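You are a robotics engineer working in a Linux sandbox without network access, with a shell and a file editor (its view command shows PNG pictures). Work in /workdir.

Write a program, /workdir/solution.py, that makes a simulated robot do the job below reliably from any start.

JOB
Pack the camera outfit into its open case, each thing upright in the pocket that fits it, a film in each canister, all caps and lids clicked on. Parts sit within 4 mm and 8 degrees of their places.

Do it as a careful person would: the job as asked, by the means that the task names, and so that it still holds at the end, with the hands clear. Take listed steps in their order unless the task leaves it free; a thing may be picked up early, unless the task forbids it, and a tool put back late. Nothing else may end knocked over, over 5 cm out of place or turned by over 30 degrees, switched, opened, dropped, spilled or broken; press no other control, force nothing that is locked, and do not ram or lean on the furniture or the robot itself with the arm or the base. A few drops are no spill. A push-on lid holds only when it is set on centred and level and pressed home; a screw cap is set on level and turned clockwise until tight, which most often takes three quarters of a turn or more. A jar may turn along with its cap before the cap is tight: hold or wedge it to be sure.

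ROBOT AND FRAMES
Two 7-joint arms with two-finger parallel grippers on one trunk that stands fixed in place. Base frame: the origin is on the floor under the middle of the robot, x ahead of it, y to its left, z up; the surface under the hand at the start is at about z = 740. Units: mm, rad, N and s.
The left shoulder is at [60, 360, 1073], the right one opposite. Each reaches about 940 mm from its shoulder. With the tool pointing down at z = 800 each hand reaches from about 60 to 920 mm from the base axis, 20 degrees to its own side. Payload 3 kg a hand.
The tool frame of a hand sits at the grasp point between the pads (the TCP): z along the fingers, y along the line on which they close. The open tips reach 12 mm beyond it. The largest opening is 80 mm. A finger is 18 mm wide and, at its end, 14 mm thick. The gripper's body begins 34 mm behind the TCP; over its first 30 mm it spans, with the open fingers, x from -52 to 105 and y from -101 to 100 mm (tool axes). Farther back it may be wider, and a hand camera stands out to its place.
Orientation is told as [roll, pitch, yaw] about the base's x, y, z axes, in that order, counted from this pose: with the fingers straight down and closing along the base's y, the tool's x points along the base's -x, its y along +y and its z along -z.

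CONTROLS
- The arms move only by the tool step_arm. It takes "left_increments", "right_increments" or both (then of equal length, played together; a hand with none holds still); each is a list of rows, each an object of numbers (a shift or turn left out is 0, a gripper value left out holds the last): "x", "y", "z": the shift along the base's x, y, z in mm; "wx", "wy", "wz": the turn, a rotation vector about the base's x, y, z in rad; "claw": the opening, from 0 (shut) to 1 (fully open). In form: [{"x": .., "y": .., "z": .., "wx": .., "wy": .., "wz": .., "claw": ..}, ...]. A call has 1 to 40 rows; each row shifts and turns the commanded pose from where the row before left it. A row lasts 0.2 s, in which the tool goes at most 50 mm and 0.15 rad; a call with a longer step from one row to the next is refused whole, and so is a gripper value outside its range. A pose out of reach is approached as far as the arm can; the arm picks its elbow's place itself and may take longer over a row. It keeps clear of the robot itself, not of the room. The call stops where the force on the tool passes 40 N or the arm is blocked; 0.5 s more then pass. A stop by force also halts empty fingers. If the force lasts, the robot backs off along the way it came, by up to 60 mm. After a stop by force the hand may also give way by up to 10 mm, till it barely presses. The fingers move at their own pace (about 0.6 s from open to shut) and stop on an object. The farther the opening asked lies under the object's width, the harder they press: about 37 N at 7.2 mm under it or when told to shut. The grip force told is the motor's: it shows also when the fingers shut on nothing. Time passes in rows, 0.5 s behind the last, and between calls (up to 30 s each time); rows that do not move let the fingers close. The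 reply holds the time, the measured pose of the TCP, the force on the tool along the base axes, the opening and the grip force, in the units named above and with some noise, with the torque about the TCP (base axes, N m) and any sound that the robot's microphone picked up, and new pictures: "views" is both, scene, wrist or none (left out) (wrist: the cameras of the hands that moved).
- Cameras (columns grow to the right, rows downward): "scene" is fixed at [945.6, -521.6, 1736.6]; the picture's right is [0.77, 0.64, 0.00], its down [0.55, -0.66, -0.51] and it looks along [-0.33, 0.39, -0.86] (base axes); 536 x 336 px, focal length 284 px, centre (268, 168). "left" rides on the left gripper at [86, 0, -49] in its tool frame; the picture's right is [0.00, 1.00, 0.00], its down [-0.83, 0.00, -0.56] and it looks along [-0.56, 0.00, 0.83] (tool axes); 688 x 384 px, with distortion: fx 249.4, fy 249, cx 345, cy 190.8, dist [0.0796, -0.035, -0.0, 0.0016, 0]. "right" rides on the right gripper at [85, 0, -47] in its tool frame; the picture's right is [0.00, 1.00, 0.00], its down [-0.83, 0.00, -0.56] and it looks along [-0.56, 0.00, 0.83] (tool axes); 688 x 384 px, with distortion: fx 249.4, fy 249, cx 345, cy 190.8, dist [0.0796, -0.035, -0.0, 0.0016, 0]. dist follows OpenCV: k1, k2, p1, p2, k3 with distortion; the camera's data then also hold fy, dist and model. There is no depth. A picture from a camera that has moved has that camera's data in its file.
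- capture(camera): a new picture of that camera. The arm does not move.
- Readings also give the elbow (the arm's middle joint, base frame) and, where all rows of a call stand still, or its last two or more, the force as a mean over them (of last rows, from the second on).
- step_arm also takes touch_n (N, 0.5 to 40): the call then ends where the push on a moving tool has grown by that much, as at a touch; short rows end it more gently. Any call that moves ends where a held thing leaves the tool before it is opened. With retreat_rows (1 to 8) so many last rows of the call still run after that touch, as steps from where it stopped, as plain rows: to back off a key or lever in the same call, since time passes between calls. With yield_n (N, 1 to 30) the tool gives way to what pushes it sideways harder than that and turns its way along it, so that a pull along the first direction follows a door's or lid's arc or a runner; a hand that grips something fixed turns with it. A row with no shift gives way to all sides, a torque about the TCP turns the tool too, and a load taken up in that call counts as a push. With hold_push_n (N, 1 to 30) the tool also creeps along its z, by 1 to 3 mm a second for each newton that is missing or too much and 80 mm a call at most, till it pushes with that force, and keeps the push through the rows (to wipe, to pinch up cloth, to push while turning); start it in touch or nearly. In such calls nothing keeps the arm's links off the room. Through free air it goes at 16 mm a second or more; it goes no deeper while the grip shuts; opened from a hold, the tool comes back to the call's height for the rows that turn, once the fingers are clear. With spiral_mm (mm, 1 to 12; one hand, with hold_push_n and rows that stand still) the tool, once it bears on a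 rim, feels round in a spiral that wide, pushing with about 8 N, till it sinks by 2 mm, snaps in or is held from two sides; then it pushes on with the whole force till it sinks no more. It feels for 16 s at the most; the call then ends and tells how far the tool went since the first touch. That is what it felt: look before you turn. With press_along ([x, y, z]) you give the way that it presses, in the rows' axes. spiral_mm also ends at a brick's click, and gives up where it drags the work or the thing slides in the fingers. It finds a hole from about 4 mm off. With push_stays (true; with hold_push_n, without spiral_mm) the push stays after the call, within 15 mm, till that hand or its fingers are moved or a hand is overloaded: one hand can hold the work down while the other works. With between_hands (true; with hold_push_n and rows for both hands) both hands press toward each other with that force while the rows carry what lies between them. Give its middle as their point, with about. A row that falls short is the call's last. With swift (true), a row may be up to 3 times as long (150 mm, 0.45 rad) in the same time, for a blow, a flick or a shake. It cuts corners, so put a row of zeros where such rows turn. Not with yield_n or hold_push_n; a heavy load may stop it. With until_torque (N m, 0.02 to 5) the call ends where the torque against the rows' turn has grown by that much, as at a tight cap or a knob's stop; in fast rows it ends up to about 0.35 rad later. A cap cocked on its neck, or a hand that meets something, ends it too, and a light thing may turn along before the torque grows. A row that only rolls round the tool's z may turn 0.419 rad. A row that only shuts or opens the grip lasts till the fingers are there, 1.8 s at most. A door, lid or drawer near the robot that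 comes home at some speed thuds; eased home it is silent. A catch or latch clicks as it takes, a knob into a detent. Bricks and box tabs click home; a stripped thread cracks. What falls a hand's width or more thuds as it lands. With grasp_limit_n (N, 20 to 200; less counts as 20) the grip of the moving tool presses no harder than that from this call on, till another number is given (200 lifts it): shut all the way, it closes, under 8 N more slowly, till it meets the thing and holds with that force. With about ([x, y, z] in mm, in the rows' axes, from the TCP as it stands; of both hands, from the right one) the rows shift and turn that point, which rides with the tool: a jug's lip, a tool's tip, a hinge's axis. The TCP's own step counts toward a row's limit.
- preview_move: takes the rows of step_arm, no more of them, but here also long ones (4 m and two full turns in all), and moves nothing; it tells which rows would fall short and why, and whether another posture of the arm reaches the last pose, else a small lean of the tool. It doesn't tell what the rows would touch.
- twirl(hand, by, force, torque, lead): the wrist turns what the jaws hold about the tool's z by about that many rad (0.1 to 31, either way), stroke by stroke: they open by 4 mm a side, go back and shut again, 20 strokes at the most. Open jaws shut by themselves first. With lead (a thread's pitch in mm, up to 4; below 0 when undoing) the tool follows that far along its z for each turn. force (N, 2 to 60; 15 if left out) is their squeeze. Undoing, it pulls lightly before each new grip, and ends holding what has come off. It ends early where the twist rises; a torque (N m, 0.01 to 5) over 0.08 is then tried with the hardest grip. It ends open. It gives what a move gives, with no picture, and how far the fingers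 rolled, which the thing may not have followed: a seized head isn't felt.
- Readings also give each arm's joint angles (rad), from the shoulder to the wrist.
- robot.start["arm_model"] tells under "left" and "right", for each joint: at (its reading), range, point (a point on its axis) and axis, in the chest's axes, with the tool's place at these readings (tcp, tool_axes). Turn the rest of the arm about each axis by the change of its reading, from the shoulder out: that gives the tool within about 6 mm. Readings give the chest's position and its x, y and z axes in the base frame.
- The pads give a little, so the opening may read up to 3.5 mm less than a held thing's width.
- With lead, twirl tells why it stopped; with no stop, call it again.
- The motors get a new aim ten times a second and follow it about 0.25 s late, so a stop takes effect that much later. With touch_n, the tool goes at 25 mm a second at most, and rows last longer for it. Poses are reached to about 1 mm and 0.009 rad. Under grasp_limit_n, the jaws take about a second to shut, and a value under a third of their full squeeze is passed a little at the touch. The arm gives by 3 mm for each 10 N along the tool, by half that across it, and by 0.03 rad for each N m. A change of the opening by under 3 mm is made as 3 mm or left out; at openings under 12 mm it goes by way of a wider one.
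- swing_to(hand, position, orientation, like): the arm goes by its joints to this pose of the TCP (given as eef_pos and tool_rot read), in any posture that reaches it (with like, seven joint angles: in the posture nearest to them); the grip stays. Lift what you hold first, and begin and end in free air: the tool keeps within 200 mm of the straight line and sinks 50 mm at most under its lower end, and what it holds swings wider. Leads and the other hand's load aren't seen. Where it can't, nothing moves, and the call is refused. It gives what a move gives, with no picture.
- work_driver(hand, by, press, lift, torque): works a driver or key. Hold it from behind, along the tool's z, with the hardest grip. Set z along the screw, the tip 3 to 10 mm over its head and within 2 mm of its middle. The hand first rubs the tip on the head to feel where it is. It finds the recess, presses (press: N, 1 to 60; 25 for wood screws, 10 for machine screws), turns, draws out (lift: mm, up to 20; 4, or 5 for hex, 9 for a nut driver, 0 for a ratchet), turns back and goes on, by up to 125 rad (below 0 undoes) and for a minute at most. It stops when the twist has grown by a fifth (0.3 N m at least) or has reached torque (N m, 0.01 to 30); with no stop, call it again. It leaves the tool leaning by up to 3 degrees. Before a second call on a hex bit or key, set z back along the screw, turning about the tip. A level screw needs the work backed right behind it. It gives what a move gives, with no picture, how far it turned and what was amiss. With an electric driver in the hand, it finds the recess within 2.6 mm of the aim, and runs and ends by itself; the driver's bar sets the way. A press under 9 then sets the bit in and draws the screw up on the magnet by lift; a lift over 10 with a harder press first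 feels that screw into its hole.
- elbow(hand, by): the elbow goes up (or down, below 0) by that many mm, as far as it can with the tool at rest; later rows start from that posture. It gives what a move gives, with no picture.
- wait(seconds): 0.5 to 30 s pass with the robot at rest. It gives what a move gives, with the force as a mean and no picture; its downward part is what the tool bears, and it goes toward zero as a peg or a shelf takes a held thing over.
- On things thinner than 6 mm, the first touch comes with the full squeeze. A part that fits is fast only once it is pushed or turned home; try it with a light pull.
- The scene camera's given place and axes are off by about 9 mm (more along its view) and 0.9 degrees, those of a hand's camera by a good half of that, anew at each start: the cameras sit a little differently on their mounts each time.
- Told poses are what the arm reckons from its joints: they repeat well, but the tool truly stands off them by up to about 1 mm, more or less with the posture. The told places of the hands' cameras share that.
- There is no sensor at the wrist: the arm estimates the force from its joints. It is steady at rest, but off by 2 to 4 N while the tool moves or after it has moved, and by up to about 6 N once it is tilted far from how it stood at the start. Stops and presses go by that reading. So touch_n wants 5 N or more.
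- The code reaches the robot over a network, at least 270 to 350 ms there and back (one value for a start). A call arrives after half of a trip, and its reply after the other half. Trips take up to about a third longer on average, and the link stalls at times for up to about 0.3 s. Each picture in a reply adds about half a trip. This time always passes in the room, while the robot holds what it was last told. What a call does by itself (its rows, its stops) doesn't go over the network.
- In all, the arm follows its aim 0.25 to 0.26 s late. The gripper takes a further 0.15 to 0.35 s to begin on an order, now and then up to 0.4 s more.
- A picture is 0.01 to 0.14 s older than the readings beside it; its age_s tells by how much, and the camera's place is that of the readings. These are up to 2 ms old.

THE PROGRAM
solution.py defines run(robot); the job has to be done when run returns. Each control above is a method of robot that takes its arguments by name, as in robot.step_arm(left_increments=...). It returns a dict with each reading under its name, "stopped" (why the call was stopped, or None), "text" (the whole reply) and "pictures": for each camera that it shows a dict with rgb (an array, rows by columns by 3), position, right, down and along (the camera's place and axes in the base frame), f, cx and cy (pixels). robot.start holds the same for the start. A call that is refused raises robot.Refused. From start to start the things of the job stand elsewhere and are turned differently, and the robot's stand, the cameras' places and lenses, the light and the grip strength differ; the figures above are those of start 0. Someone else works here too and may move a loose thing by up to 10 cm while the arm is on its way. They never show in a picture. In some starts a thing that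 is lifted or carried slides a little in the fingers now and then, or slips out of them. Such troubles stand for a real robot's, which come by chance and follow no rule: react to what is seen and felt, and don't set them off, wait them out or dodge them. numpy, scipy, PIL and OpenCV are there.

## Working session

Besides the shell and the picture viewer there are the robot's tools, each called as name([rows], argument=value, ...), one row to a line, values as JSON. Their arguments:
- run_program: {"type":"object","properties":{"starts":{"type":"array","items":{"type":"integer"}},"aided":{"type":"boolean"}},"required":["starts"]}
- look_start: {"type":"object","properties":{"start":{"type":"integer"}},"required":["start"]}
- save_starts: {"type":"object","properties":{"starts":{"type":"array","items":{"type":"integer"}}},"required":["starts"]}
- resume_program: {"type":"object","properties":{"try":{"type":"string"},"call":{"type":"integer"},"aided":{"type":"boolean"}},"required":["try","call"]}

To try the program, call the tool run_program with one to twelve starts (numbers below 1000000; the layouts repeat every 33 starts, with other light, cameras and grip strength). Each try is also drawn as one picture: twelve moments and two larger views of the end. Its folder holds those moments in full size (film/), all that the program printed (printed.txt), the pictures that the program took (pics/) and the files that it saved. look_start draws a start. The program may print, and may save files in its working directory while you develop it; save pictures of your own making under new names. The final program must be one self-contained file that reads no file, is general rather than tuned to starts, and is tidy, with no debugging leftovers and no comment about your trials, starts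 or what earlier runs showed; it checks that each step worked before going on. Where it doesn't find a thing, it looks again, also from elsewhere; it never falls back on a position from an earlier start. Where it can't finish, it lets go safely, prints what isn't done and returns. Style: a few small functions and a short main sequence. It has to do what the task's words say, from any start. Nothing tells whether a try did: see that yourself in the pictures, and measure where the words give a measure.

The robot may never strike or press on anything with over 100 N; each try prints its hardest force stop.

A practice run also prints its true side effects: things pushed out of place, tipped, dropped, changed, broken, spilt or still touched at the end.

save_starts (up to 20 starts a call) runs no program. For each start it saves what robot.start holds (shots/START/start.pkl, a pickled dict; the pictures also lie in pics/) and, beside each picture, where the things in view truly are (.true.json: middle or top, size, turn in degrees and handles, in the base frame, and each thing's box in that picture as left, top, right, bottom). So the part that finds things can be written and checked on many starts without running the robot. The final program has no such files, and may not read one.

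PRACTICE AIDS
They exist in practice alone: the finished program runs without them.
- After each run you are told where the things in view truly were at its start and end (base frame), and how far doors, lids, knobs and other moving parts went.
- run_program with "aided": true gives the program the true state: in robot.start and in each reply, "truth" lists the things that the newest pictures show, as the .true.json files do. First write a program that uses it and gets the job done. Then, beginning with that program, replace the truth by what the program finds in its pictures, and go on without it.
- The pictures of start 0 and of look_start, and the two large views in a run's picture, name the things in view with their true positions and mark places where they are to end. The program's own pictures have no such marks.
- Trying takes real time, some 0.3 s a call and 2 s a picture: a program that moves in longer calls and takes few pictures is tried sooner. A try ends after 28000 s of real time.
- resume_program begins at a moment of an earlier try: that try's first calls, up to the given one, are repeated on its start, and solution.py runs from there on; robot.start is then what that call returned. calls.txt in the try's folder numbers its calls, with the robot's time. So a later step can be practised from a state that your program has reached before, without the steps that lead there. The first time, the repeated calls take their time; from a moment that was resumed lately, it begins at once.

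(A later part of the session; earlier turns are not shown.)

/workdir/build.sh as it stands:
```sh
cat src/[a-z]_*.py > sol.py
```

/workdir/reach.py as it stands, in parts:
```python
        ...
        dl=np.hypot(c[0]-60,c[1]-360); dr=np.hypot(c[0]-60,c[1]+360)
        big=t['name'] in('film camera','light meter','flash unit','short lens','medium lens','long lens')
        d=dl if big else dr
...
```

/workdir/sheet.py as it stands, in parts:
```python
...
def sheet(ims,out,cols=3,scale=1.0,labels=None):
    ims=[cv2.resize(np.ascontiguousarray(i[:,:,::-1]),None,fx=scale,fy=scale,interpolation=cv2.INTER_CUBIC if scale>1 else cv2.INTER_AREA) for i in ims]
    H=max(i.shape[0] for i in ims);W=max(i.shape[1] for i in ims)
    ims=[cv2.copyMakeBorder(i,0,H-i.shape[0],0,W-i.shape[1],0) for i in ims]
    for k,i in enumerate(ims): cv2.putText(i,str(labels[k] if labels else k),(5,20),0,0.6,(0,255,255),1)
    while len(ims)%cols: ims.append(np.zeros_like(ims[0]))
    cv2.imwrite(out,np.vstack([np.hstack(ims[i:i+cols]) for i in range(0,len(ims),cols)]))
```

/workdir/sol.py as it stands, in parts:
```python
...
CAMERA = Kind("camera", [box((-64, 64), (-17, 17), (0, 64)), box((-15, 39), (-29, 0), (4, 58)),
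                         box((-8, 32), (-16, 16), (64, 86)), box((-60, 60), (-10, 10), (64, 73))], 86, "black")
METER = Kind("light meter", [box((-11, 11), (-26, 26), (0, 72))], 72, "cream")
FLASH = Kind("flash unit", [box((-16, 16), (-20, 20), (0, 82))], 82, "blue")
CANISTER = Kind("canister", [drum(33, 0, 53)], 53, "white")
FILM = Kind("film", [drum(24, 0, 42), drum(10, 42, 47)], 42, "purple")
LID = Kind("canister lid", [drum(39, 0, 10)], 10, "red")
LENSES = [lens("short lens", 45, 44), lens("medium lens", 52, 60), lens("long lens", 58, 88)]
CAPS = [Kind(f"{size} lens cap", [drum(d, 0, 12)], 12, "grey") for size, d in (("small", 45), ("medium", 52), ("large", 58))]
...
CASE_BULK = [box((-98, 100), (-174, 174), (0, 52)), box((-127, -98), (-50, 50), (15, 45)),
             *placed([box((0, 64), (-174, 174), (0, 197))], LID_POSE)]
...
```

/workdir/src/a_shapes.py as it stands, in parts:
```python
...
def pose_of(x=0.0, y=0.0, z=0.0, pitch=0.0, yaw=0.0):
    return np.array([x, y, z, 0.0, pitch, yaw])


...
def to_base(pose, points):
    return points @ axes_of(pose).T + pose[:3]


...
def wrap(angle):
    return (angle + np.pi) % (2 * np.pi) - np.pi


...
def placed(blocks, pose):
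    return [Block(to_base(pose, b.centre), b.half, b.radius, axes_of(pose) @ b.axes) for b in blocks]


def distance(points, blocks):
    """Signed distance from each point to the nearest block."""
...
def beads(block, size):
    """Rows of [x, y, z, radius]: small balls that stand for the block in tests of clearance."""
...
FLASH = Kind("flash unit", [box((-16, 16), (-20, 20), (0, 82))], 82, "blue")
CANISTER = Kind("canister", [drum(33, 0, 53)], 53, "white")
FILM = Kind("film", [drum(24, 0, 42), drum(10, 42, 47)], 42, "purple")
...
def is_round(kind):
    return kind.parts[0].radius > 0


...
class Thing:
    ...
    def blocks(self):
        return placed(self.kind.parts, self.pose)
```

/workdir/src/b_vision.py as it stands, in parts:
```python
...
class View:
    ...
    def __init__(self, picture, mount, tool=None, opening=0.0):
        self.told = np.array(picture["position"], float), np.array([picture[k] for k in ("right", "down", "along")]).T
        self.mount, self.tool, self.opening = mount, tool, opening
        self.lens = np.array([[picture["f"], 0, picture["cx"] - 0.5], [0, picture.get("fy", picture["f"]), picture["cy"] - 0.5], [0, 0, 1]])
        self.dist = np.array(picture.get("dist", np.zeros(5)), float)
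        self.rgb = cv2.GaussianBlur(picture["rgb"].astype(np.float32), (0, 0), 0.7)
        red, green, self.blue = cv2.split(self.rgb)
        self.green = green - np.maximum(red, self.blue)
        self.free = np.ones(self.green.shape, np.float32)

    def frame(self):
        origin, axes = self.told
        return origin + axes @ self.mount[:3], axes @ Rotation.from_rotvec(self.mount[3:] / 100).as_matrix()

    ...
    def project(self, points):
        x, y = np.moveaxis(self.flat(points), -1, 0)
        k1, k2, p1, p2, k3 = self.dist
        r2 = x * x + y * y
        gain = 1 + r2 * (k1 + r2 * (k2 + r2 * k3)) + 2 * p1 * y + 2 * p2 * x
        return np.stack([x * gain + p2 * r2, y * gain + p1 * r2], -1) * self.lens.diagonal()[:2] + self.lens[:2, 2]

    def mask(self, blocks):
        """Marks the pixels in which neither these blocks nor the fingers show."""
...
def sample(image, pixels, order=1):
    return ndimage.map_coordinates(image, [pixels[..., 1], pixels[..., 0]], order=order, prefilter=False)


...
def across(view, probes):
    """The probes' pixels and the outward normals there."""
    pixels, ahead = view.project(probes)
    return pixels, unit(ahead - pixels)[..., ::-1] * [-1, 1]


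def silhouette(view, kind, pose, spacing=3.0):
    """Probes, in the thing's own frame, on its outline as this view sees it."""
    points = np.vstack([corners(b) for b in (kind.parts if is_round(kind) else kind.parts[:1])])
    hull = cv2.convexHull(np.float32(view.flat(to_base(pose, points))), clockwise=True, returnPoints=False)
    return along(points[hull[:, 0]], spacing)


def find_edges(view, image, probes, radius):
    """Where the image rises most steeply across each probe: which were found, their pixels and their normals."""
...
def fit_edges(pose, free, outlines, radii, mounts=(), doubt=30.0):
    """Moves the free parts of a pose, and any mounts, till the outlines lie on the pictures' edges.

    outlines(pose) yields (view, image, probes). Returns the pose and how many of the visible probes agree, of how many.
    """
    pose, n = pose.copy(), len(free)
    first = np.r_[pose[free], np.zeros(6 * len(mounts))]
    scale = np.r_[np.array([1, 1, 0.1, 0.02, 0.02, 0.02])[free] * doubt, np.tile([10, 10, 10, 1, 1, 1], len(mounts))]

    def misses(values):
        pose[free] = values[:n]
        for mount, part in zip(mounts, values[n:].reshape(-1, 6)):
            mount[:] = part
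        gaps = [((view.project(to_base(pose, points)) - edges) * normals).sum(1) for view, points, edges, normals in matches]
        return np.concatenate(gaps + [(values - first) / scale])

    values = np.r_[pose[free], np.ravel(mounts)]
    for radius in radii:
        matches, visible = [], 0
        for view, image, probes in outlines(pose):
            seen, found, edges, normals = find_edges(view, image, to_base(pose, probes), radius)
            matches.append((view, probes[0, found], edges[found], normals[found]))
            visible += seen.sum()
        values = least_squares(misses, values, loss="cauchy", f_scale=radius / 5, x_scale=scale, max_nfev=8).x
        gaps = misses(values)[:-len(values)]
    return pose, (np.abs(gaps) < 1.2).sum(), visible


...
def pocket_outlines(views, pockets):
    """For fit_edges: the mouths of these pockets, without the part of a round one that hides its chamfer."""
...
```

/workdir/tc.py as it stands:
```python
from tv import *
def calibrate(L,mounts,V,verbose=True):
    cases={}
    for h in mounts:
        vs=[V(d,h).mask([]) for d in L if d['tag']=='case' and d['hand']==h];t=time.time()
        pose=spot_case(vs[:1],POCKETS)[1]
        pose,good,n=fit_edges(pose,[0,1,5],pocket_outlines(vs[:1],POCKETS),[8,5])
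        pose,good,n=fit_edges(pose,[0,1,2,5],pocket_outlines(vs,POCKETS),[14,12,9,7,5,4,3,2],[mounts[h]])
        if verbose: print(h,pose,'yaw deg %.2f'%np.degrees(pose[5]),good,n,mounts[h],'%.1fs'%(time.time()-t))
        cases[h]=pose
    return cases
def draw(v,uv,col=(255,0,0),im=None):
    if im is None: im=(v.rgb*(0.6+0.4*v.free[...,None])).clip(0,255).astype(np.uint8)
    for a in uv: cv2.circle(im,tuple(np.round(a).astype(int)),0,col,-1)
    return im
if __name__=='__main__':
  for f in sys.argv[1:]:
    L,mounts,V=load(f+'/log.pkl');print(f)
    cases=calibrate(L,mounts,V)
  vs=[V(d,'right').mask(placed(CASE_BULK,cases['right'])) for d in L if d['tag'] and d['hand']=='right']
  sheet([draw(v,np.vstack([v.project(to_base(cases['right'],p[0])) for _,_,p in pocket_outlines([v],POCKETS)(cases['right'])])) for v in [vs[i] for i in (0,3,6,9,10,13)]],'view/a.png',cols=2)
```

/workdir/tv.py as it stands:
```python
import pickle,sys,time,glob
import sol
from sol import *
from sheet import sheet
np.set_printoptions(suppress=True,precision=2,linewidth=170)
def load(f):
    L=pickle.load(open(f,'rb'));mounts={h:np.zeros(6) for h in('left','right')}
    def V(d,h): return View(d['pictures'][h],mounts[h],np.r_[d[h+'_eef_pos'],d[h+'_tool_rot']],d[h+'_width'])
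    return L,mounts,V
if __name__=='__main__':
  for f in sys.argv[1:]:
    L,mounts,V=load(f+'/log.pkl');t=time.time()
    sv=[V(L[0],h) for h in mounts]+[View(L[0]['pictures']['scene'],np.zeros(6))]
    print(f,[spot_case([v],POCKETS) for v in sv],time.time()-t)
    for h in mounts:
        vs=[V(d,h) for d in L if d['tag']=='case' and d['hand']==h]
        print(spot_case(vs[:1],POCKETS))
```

View /workdir/view/a.png

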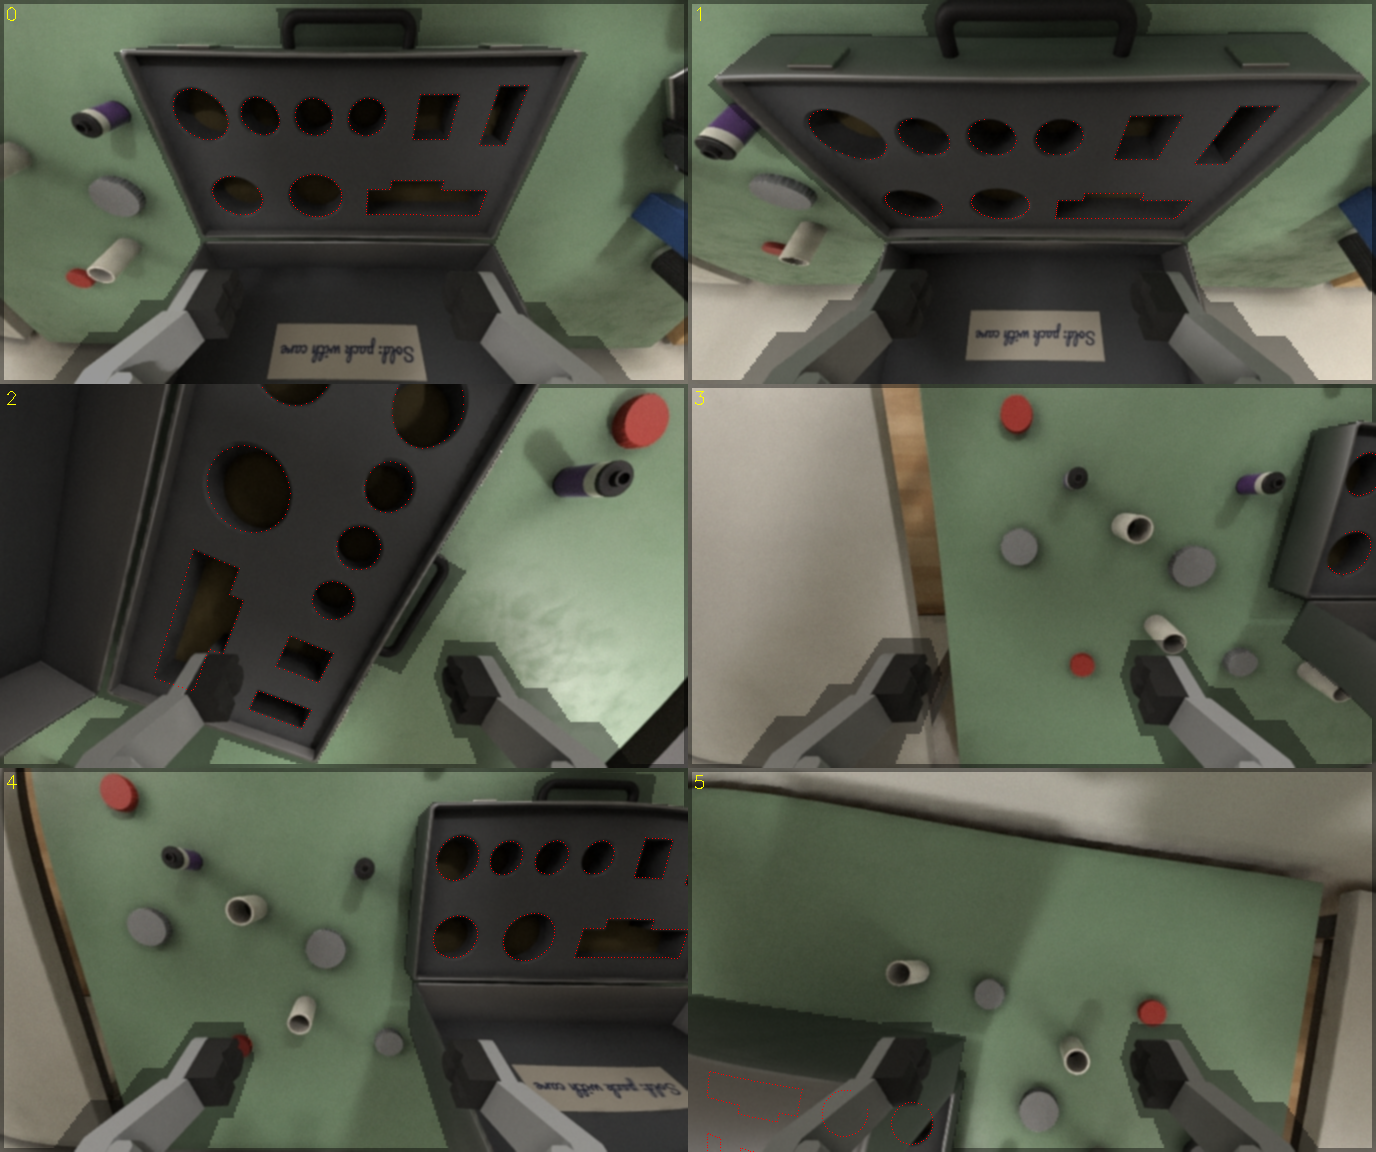

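```bash
cd /workdir && python - <<'E'
s=open('src/b_vision.py').read()
s=s.replace('''        self.green = green - np.maximum(red, self.blue)
''','''        self.green = green - np.maximum(red, self.blue)
        share = self.green / (green + 15)
        self.solid = np.clip(1.6 - 2.4 * share / max(np.percentile(share, 92), 0.12), 0, 1)  # 0 on the green mat
''')
open('src/b_vision.py','w').write(s)
E
cat > src/c_find.py <<'E'
# ---------------------------------------------------------------- finding the loose things


def nearest_views(views, point, count):
    clear = [v for v in views if sample(v.free, v.project(point[None]))[0] > 0.5]
    return sorted(clear, key=lambda v: np.linalg.norm(v.frame()[0] - point))[:count]


def contrast(views, kind, pose, shifts=np.zeros((1, 3))):
    """For each shift of the pose: how well the outline parts something from the mat, from -1 to 1."""
    total, weight = 0.0, 10.0
    for view in views:
        probes = to_base(pose, silhouette(view, kind, pose, 6.0))
        pixels, normals = view.project(probes[0] + shifts[:, None]), across(view, probes)[1]
        inside, outside = pixels - 1.7 * normals, pixels + 1.7 * normals
        free = sample(view.free, outside, 0)
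        total += (free * (sample(view.solid, inside) - sample(view.solid, outside))).sum(1)
        weight += free.sum(1)
    return total / weight


def measure(views, thing, radii):
    """The thing with its outline fitted to the views, and the share of the outline that agrees."""
    def outlines(pose):
        return [(view, view.green, silhouette(view, thing.kind, pose)) for view in views]
    pose, agree, visible = fit_edges(thing.pose, [0, 1] if is_round(thing.kind) else [0, 1, 5], outlines, radii)
    return Thing(thing.kind, pose), agree / (visible + 10)


def footprints(views, table):
    """Where something stands on the mat: the grid, the marked cells, and the mat's outline."""
    grid = np.moveaxis(np.mgrid[180:1150:3, -780:780:3, :1], 0, -1)[:, :, 0] + [0, 0, table + 6]
    solid, seen = 0.0, 0.0
    for view in views:
        pixels = view.project(grid)
        free = sample(view.free, pixels, 0) / np.linalg.norm(grid - view.frame()[0], axis=2) ** 2
        solid, seen = solid + free * sample(view.solid, pixels), seen + free
    labels, _ = ndimage.label(ndimage.binary_opening(solid < 0.3 * seen, iterations=3))
    mat = cv2.convexHull(np.argwhere(labels == np.bincount(labels[labels > 0]).argmax())[:, ::-1].astype(np.int32))
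    on_mat = ndimage.binary_erosion(cv2.fillConvexPoly(np.zeros(seen.shape), mat, 1), iterations=3)
    return grid - [0, 0, 6], on_mat & (solid > 0.65 * seen), on_mat


def guesses(views, kinds, grid, marked):
    """Yields (score, thing): the best places for each kind on each footprint."""
    depth = ndimage.distance_transform_edt(marked) * 3
    labels, count = ndimage.label(depth > 6)
    for label, kind in itertools.product(range(1, count + 1), kinds):
        spots = grid[(labels == label) & (depth > kind.parts[0].half[:2].min() - 4)]
        for _ in range(3):
            if not len(spots):
                break
            middle = spots.mean(0)
            near = nearest_views(views, middle + [0, 0, 6], 6)
            yaws = [0.0] if is_round(kind) else np.arange(0, np.pi, 0.12 if kind is CAMERA else 0.26)
            scores = np.array([contrast(near, kind, pose_of(*middle, yaw=yaw), spots - middle) for yaw in yaws]).reshape(len(yaws), -1)
            turn, spot = np.unravel_index(scores.argmax(), scores.shape)
            if scores.max() < 0.25:
                break
            thing, _ = measure(near, Thing(kind, pose_of(*spots[spot], yaw=yaws[turn])), [4, 2.5])
            yield contrast(near, kind, thing.pose)[0], thing, near
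            spots = spots[distance(spots, thing.blocks()) > 8]


E
sh build.sh; cat > td.py <<'E'
from tc import *
NAMES={'film camera':'camera','film canister':'canister','film roll':'film'}
KINDS=[CAMERA,METER,FLASH,CANISTER,FILM,LID,*LENSES,*CAPS]
def truths(L):
    T={}
    for d in L:
        for t in d.get('truth',[]): T[(NAMES.get(t['name'],t['name']),tuple(t['centre']))]=t
    out=[]
    for (n,c),t in T.items():
        k=[k for k in KINDS if k.name==n][0];p=pose_of(c[0],c[1],740,yaw=np.radians(t['yaw']))
        if k is CAMERA: p[:3]=to_base(p,np.array([0,6.,0]))
        if not any(o.kind is k and np.linalg.norm(o.pose[:2]-p[:2])<3 for o in out): out.append(Thing(k,p))
    return out
def views_of(L,V,cases): return [V(d,d['hand']).mask(placed(CASE_BULK,cases[d['hand']])) for d in L if d['tag'] in('case','survey')]
if __name__=='__main__':
  for f in sys.argv[1:]:
    L,mounts,V=load(f+'/log.pkl');print(f)
    cases=calibrate(L,mounts,V,False);t=time.time();vs=views_of(L,V,cases);T=truths(L)
    grid,marked,mat=footprints(vs,740);print(time.time()-t)
    G=list(guesses(vs,KINDS,grid,marked));print(time.time()-t,len(G))
    cv2.imwrite('view/b.png',np.uint8(marked*155+mat*100)[::-1,::-1].repeat(2,0).repeat(2,1))
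    used=set()
    for t in T:
        g=sorted([g for g in G if np.linalg.norm(g[1].pose[:2]-t.pose[:2])<25],key=lambda g:-g[0]);used|={id(x) for x in g}
        print('%-16s'%t.kind.name,t.pose[:2],'|',' | '.join('%s %.2f %s %s'%(x[1].kind.name,x[0],(x[1].pose-t.pose)[:2].round(1),'' if is_round(x[1].kind) else '%.1f'%np.degrees(wrap(2*(x[1].pose-t.pose)[5])/2)) for x in g[:3]))
    print('other',[(g[1].kind.name,round(g[0],2),g[1].pose[:2].round()) for g in G if id(g) not in used and g[0]>.4])
E
python td.py runs/010_start{15,20}
```

```text
runs/010_start15
3.211556911468506
11.317763328552246 65
camera           [671.97 308.27] | camera 0.37 [-2.2 -3.4] -0.2
light meter      [892.  60.] | light meter 0.83 [-0.6  1.6] 0.3 | flash unit 0.41 [0.9 5. ] 12.8 | film 0.37 [15.1  7.2] 
flash unit       [562. 229.] | flash unit 0.79 [-0.8  1.8] -0.6 | canister 0.41 [-0.8 -9.2]  | light meter 0.37 [-11.2  -7.3] -89.8
short lens       [452. 306.] | canister 0.27 [-4.9  4.3]  | film 0.23 [-9.6 -1.1] 
medium lens      [410. 207.] | flash unit 0.32 [-0.6  0.5] 75.0
long lens        [828. 366.] | light meter 0.32 [0.4 0.6] 36.4 | flash unit 0.30 [4.1 6.4] 41.0
canister         [ 783. -251.] | canister 0.86 [-0.3  0.8]  | canister lid 0.40 [3.1 0.9]  | light meter 0.37 [ 7.8 -5.2] 12.2
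film             [ 655. -487.] | film 0.85 [-0.3  1.3] 
canister         [ 952. -311.] | canister 0.84 [-0.2  1. ]  | film 0.41 [-4.9 -0.1]  | canister lid 0.37 [ 2.4 -1.5] 
film             [ 907. -126.] | film 0.77 [0.4 0.6] 
canister         [ 701. -359.] | canister 0.83 [-0.3  0.3]  | canister lid 0.41 [ 3.3 -0.7]  | light meter 0.37 [ 6.4 -9.8] -77.5
film             [ 878. -178.] | film 0.76 [-0.1  1.3] 
small lens cap   [ 573. -498.] | small lens cap 0.77 [0.7 0.1]  | canister lid 0.46 [-2.8  0.4]  | short lens 0.46 [0.5 0.3] 
medium lens cap  [ 465. -219.] | medium lens cap 0.46 [-0.2  0.4]  | canister lid 0.29 [ 2.3 -6.9]  | small lens cap 0.29 [-1.9  3.5] 
large lens cap   [ 424. -383.] | large lens cap 0.56 [0.7 0.6]  | medium lens cap 0.38 [0.2 2.7]  | small lens cap 0.32 [-5.  4.] 
canister lid     [ 693. -282.] | canister lid 0.56 [-0.   1.3]  | small lens cap 0.33 [3.2 2.6]  | flash unit 0.16 [ 4.3 -2.8] 51.6
other [('canister lid', np.float32(0.56), array([ 590., -318.])), ('canister lid', np.float32(0.54), array([ 808., -381.]))]
runs/010_start20
3.144922971725464
13.163419008255005 89
camera           [622.39 389.79] | camera 0.51 [-0.6 -0.4] 0.3
light meter      [630. 548.] | light meter 0.72 [0.  1.2] 2.9 | canister 0.39 [-8.6 -7.8]  | film 0.34 [12.2 12.7] 
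flash unit       [737. 425.] | flash unit 0.85 [ 0.4 -0.2] -1.3 | short lens 0.37 [-1.4 -1.7]  | canister 0.36 [-8.  -0.8] 
short lens       [483. 485.] | short lens 0.38 [ 0.1 -0.7]  | canister 0.29 [-1.6 -5.6]  | canister lid 0.26 [-2.4 -0.5] 
medium lens      [479. 341.] | medium lens 0.47 [0.2 0.3]  | flash unit 0.40 [ 0.2 -0.5] -8.8 | short lens 0.37 [-3.5  2.5] 
long lens        [831. 515.] | long lens 0.56 [ 0.1 -0.2]  | medium lens 0.44 [1.4 3. ]  | medium lens cap 0.34 [1.5 3.1] 
canister         [895. -46.] | canister 0.79 [0.6 0.2]  | canister lid 0.45 [-0.8  0. ]  | flash unit 0.36 [-1.3 11.8] 82.3
film             [ 610. -428.] | film 0.85 [0.5 0.2] 
canister         [ 819. -291.] | canister 0.85 [ 0.6 -0.3]  | canister lid 0.39 [ 4.  -1.1]  | flash unit 0.33 [ 8.1 -4. ] 74.3
film             [ 619. -208.] | film 0.76 [-1.   0.6]  | light meter 0.33 [  4.4 -17.6] 68.1
canister         [ 668. -355.] | canister 0.81 [0.8 0.5]  | canister lid 0.45 [1.5 0.1]  | flash unit 0.32 [-3.5  5. ] -2.4
film             [ 470. -116.] | film 0.53 [-1.7 -0.8]  | light meter 0.29 [-13.  -15.8] 46.6
small lens cap   [ 879. -158.] | small lens cap 0.86 [0.6 0. ]  | short lens 0.48 [ 0.4 -0.2]  | canister lid 0.45 [-2.3 -1.2] 
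medium lens cap  [ 697. -498.] | medium lens cap 0.88 [ 0.8 -0.2]  | medium lens 0.49 [ 0.6 -0.3]  | large lens cap 0.41 [-2.5  1.9] 
large lens cap   [ 725. -257.] | large lens cap 0.81 [ 0.4 -0.2]  | medium lens cap 0.58 [-2.6 -1.3]  | small lens cap 0.42 [-6.3 -2.8] 
canister lid     [ 538. -499.] | canister lid 0.45 [-0.6 -0.2]  | small lens cap 0.30 [-4.8 -1.7]  | short lens 0.20 [-4.9 -1.4] 
other [('canister lid', np.float32(0.42), array([ 891., -400.]))]
```

View /workdir/view/b.png

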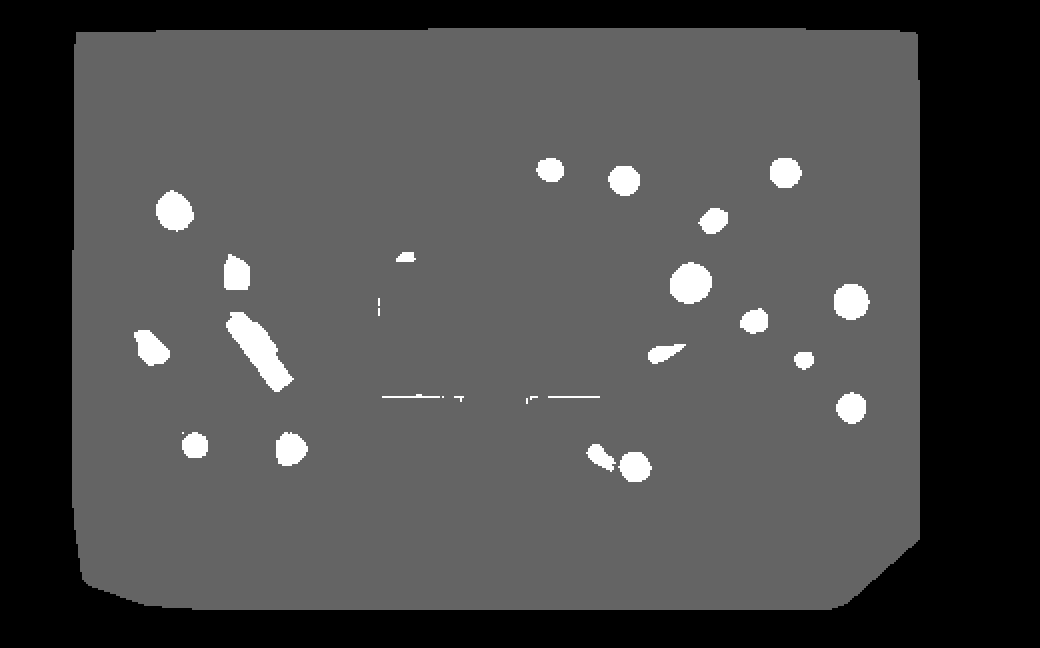

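```bash
cd /workdir && python - <<'E'
s=open('src/c_find.py').read()
s=s.replace("pixels - 1.7 * normals, pixels + 1.7 * normals","pixels - 3 * normals, pixels + 2 * normals")
s=s.replace("(depth > kind.parts[0].half[:2].min() - 4)","(depth > 0.6 * kind.parts[0].half[:2].min())")
s=s.replace("""            thing, _ = measure(near, Thing(kind, pose_of(*spots[spot], yaw=yaws[turn])), [4, 2.5])
            yield contrast(near, kind, thing.pose)[0], thing, near
""","""            thing, share = measure(near, Thing(kind, pose_of(*spots[spot], yaw=yaws[turn])), [4, 4, 4])
            yield share, thing, near
""")
s=s.replace("def measure(",'''def tint(views, thing):
    """The thing's mean colour."""
    inner = to_base(thing.pose, beads(thing.kind.parts[0], 5)[:, :3] * [0.6, 0.6, 1])
    return np.median(np.vstack([np.stack([sample(v.rgb[..., k], v.project(inner), 0) for k in range(3)], -1) for v in views[:3]]), 0)


def measure(''')
open('src/c_find.py','w').write(s)
s=open('src/b_vision.py').read()
s=s.replace("(np.abs(gaps) < 1.2).sum()","(np.abs(gaps) < 1.0).sum()")
open('src/b_vision.py','w').write(s)
s=open('td.py').read()
s=s.replace("t.pose[:2],'|'","t.pose[:2].round(),tint(nearest_views(vs,t.pose[:3]+[0,0,6],3),t).round(),'|'").replace("g[:3]","g[:2]")
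open('td.py','w').write(s)
E
sh build.sh; python td.py runs/010_start{1,7,15,20}
```

```text
runs/010_start1
3.1537716388702393
20.602452754974365 144
camera           [630. 494.] [88. 90. 81.] | camera 0.45 [0.5 1.3] -0.9
light meter      [756. 599.] [214. 215. 194.] | light meter 0.54 [ 1.7 -0.7] -2.9 | film 0.37 [ 10.4 -15. ] 
flash unit       [848. 404.] [28. 44. 64.] | flash unit 0.58 [ 0.1 -0.3] -3.2 | light meter 0.40 [-4.9 -4.3] 2.9
short lens       [704. 376.] [36. 39. 51.] | short lens 0.56 [ 0.8 -1.3]  | canister 0.30 [-3.7  2.1] 
medium lens      [438. 209.] [17. 20. 16.] | medium lens 0.41 [-1.6  1.3]  | flash unit 0.26 [-1.4  1.3] -58.4
long lens        [934. 460.] [31. 32. 39.] | long lens 0.60 [ 1.2 -0.5]  | large lens cap 0.34 [ 3.5 -1.1] 
canister         [ 530. -259.] [144. 137. 118.] | canister 0.90 [-0.3  0.5]  | film 0.32 [-4.4  4. ] 
film             [ 805. -262.] [60. 43. 51.] | film 0.66 [-1.2  0.2]  | canister 0.23 [ 6.6 -2.8] 
canister         [ 694. -342.] [56. 50. 41.] | canister 0.85 [-0.4  0.5]  | film 0.33 [-2.6  6. ] 
film             [ 834. -198.] [41. 39. 38.] | film 0.63 [-1.2  0.5]  | canister lid 0.27 [11.4 -0.5] 
canister         [ 753. -391.] [67. 59. 48.] | canister 0.91 [0.1 1. ]  | film 0.33 [-2.2 -4.1] 
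film             [541. -67.] [42. 37. 48.] | film 0.70 [-0.8 -0.6]  | canister 0.20 [-6.4 -3.3] 
small lens cap   [ 587. -174.] [130. 124. 115.] | small lens cap 0.74 [-1.2  0.7]  | canister lid 0.44 [-3.8  2.4] 
medium lens cap  [ 444. -349.] [124. 117. 108.] | medium lens cap 0.72 [-0.1  1.2]  | small lens cap 0.45 [-2.9  0.2] 
large lens cap   [ 443. -258.] [140. 133. 124.] | large lens cap 0.65 [-0.6  0.7]  | medium lens cap 0.36 [-2.5  1.5] 
canister lid     [ 895. -141.] [156.  53.  43.] | canister lid 0.65 [-0.9  0. ]  | small lens cap 0.31 [2.8 1.4] 
canister lid     [ 896. -285.] [152.  52.  41.] | canister lid 0.72 [-0.1  1.1]  | canister 0.28 [-1.4  0.7] 
canister lid     [ 687. -138.] [157.  55.  45.] | canister lid 0.52 [-0.9  0.1]  | small lens cap 0.27 [0.3 6.8] 
other []
runs/010_start7
3.1804540157318115
20.743560075759888 162
camera           [664. 494.] [84. 79. 70.] | camera 0.50 [0.3 0.8] 0.4 | flash unit 0.24 [4.5 4.7] 12.9
light meter      [802. 334.] [99. 92. 73.] | light meter 0.60 [ 1.1 -0.7] 1.2 | film 0.42 [-2.8 17.9] 
flash unit       [782. 540.] [37. 56. 91.] | flash unit 0.58 [1. 0.] -2.6 | canister 0.37 [-4.3  8.9] 
short lens       [719. 311.] [26. 25. 25.] | short lens 0.56 [-0.2 -0.6]  | canister 0.32 [-5.6  1.5] 
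medium lens      [441. 461.] [37. 40. 55.] | medium lens 0.60 [-0.8  0.1]  | flash unit 0.39 [-0.8 -0.2] 19.9
long lens        [916. 211.] [22. 22. 25.] | long lens 0.56 [-0.2  0.3]  | light meter 0.39 [-0.1  1.2] 82.8
canister         [431.  62.] [79. 82. 67.] | canister 0.70 [-0.1 -0.5]  | film 0.23 [ 5.3 -2.6] 
film             [ 913. -306.] [39. 37. 34.] | film 0.71 [-0.1 -0.1]  | canister 0.26 [6.2 3.2] 
canister         [ 595. -421.] [35. 32. 26.] | canister 0.96 [-0.4  0.6]  | film 0.26 [-6.5  1.6] 
film             [877. -48.] [22. 21. 18.] | film 0.71 [-0.1  0. ]  | canister 0.28 [-5.3  2.6] 
canister         [ 540. -186.] [94. 95. 79.] | canister 0.86 [ 0.4 -0.3]  | canister lid 0.31 [ 2.4 -3.4] 
film             [ 753. -320.] [32. 30. 26.] | film 0.67 [-0.5 -0. ]  | canister 0.14 [-0.5 -8. ] 
small lens cap   [ 503. -263.] [132. 131. 124.] | small lens cap 0.76 [0.4 0.3]  | medium lens cap 0.39 [ 4.1 -2.3] 
medium lens cap  [ 532. -343.] [125. 123. 116.] | medium lens cap 0.84 [ 0.4 -0.2]  | medium lens 0.42 [ 0.4 -0.1] 
large lens cap   [ 629. -332.] [109. 108. 101.] | large lens cap 0.93 [0.2 0.1]  | long lens 0.51 [-0.2  0. ] 
canister lid     [ 852. -318.] [143.  53.  44.] | canister lid 0.80 [-0.7 -0.3]  | small lens cap 0.28 [-3.3  3.7] 
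canister lid     [ 844. -142.] [165.  61.  50.] | canister lid 0.77 [-1.  -0.2]  | small lens cap 0.29 [-3.1  4. ] 
other [('canister lid', np.float64(0.78), array([ 736., -173.]))]
runs/010_start15
2.9929866790771484
17.605274200439453 136
camera           [672. 308.] [63. 63. 56.] | camera 0.38 [-0.3 -0.2] -0.0
light meter      [892.  60.] [91. 89. 74.] | light meter 0.59 [-0.6  1.6] 1.1 | flash unit 0.36 [0.7 5. ] 13.1
flash unit       [562. 229.] [27. 43. 59.] | flash unit 0.63 [-0.8  1.6] -0.6 | canister 0.51 [-0.7 -8.9] 
short lens       [452. 306.] [24. 25. 24.] | short lens 0.42 [ 0.6 -0.6]  | film 0.29 [-9.4 -1.2] 
medium lens      [410. 207.] [21. 24. 21.] | medium lens 0.47 [-0.4  0. ]  | flash unit 0.35 [-0.8  0.3] 71.7
long lens        [828. 366.] [21. 22. 19.] | long lens 0.58 [ 0.2 -0.3]  | light meter 0.34 [0.4 1. ] 36.9
canister         [ 783. -251.] [64. 62. 55.] | canister 0.89 [-0.4  0.9]  | canister lid 0.32 [3. 1.] 
film             [ 655. -487.] [32. 31. 30.] | film 0.81 [-0.3  1.2]  | canister 0.20 [ 4.7 -3.7] 
canister         [ 952. -311.] [74. 71. 64.] | canister 0.86 [-0.2  1. ]  | film 0.40 [-4.9 -0.9] 
film             [ 907. -126.] [17. 17. 15.] | film 0.72 [0.4 0.6]  | canister 0.25 [-3.9 -4.9] 
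canister         [ 701. -359.] [20. 18. 14.] | canister 0.87 [-0.3  0.4]  | canister lid 0.38 [ 3.  -0.8] 
film             [ 878. -178.] [19. 19. 17.] | film 0.69 [-0.1  1.3]  | canister 0.25 [-5.2  8.2] 
small lens cap   [ 573. -498.] [124. 126. 124.] | small lens cap 0.82 [0.7 0.1]  | short lens 0.44 [0.6 0.4] 
medium lens cap  [ 465. -219.] [112. 113. 111.] | medium lens cap 0.58 [0.  0.7]  | small lens cap 0.33 [-1.6  3.5] 
large lens cap   [ 424. -383.] [133. 135. 134.] | large lens cap 0.74 [0.8 0.6]  | medium lens cap 0.39 [-0.1  2.6] 
canister lid     [ 693. -282.] [105.  40.  34.] | canister lid 0.58 [-0.   0.9]  | small lens cap 0.30 [1.9 5. ] 
other [('canister lid', np.float64(0.62), array([ 590., -317.])), ('canister lid', np.float64(0.63), array([ 808., -381.]))]
runs/010_start20
2.866919755935669
19.242230653762817 152
camera           [622. 390.] [84. 79. 70.] | camera 0.34 [-0.6 -0.4] 0.3
light meter      [630. 548.] [185. 173. 145.] | light meter 0.51 [-0.   0.8] 2.5 | flash unit 0.39 [-1.  -2.6] 13.7
flash unit       [737. 425.] [40. 54. 79.] | flash unit 0.60 [-0.4  0.1] -6.2 | light meter 0.35 [5.3 0.9] -2.8
short lens       [483. 485.] [35. 37. 52.] | short lens 0.48 [-0.1 -0.7]  | small lens cap 0.36 [ 0.7 -0.2] 
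medium lens      [479. 341.] [21. 21. 19.] | medium lens 0.49 [0.2 0.4]  | short lens 0.30 [-3.3  2.3] 
long lens        [831. 515.] [32. 32. 37.] | long lens 0.67 [ 0.1 -0.2]  | medium lens 0.33 [1.3 2.9] 
canister         [895. -46.] [26. 23. 18.] | canister 0.86 [0.6 0.2]  | film 0.39 [ 5.2 -3. ] 
film             [ 610. -428.] [37. 35. 33.] | film 0.74 [0.5 0.2]  | canister 0.18 [-2.7 -6.4] 
canister         [ 819. -291.] [123. 119. 105.] | canister 0.91 [ 0.6 -0.2]  | canister lid 0.29 [ 3.6 -1.6] 
film             [ 619. -208.] [41. 39. 38.] | film 0.61 [-0.9  0.4]  | light meter 0.25 [  4.6 -17. ] 68.8
canister         [ 668. -355.] [32. 30. 23.] | canister 0.89 [0.8 0.4]  | short lens 0.32 [5.9 3.7] 
film             [ 470. -116.] [45. 42. 47.] | film 0.53 [-1.6 -0.7]  | light meter 0.29 [-12.9 -15.9] 46.9
small lens cap   [ 879. -158.] [88. 87. 83.] | small lens cap 0.81 [0.6 0.1]  | short lens 0.41 [ 0.4 -0.2] 
medium lens cap  [ 697. -498.] [105. 103.  99.] | medium lens cap 0.82 [ 0.8 -0.2]  | medium lens 0.44 [ 0.7 -0.3] 
large lens cap   [ 725. -257.] [104. 103. 101.] | large lens cap 0.74 [ 0.4 -0.3]  | medium lens cap 0.49 [-2.5 -1.3] 
canister lid     [ 538. -499.] [178.  60.  50.] | canister lid 0.63 [-0.3 -0.3]  | small lens cap 0.34 [-5.2  1. ] 
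other [('canister lid', np.float64(0.61), array([ 449., -174.])), ('canister lid', np.float64(0.76), array([ 891., -399.]))]
```

```bash
cd /workdir && cat > to.py <<'E'
from td import *
L,mounts,V=load('runs/004_start0/log.pkl');x=np.load('x_a.npy')
for h in mounts:
    vs=[V(d,h).mask([]) for d in L if d['tag']=='case' and d['hand']==h]
    pose=pose_of(656,-15,740);pose,good,n=fit_edges(pose,[0,1,2,5],pocket_outlines(vs,POCKETS),[14,12,9,7,5,4,3,2],[mounts[h]]);print(pose,good,n,mounts[h])
T=truths(L);vs=[V(d,d['hand']).mask([]) for d in L if d.get('pictures') and d['hand'] in d['pictures']]
def crop(v,t,S=4,half=None,green=False):
    pr=to_base(t.pose,silhouette(v,t.kind,t.pose));uv=v.project(pr[0]);c=(uv.min(0)+uv.max(0))/2;half=np.ptp(uv,axis=0).max()/2+10;S=390/(2*half)
    M=np.array([[S,0,195-S*c[0]],[0,S,195-S*c[1]]]);src=(v.rgb*1.4 if not green else np.dstack([v.green*4+60]*3)).clip(0,255).astype(np.uint8)
    im=cv2.warpAffine(src,M,(390,390),flags=cv2.INTER_CUBIC)
    seen,found,e,n=find_edges(v,v.green,pr,4)
    for a in uv: cv2.circle(im,tuple(np.round(M@[*a,1]).astype(int)),1,(255,0,0),-1)
    for a in e[found]: cv2.circle(im,tuple(np.round(M@[*a,1]).astype(int)),1,(255,255,0),-1)
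    return im
if __name__=='__main__':
    ims=[]
    for k in [k for k in KINDS if k.name in sys.argv[1:]]:
        t=[t for t in T if t.kind is k][0];near=nearest_views(vs,t.pose[:3]+[0,0,30],4);t2,sh=measure(near,t,[4,3]);print(k.name,t2.pose-t.pose,sh)
        ims+=[crop(v,t2) for v in near]
    sheet(ims,'view/a.png',cols=4)
E
python to.py camera "light meter" "flash unit" "medium lens"
```

```text
[656.13 -15.89 739.87   0.     0.    -0.  ] 3656 4005 [-0.79  1.47  6.65  0.36  0.36 -0.37]
[656.79 -14.95 740.06   0.     0.    -0.  ] 3864 4150 [  2.77  -0.62 -14.27   1.04   0.45  -0.33]
camera [ 1.05  0.29  0.    0.    0.   -0.  ] 0.40716612377850164
light meter [-0.03 -1.94  0.    0.    0.   -0.14] 0.4691358024691358
flash unit [-0.25  0.4   0.    0.    0.    0.03] 0.38095238095238093
medium lens [-0.04 -0.67  0.    0.    0.    0.  ] 0.38968481375358166
```

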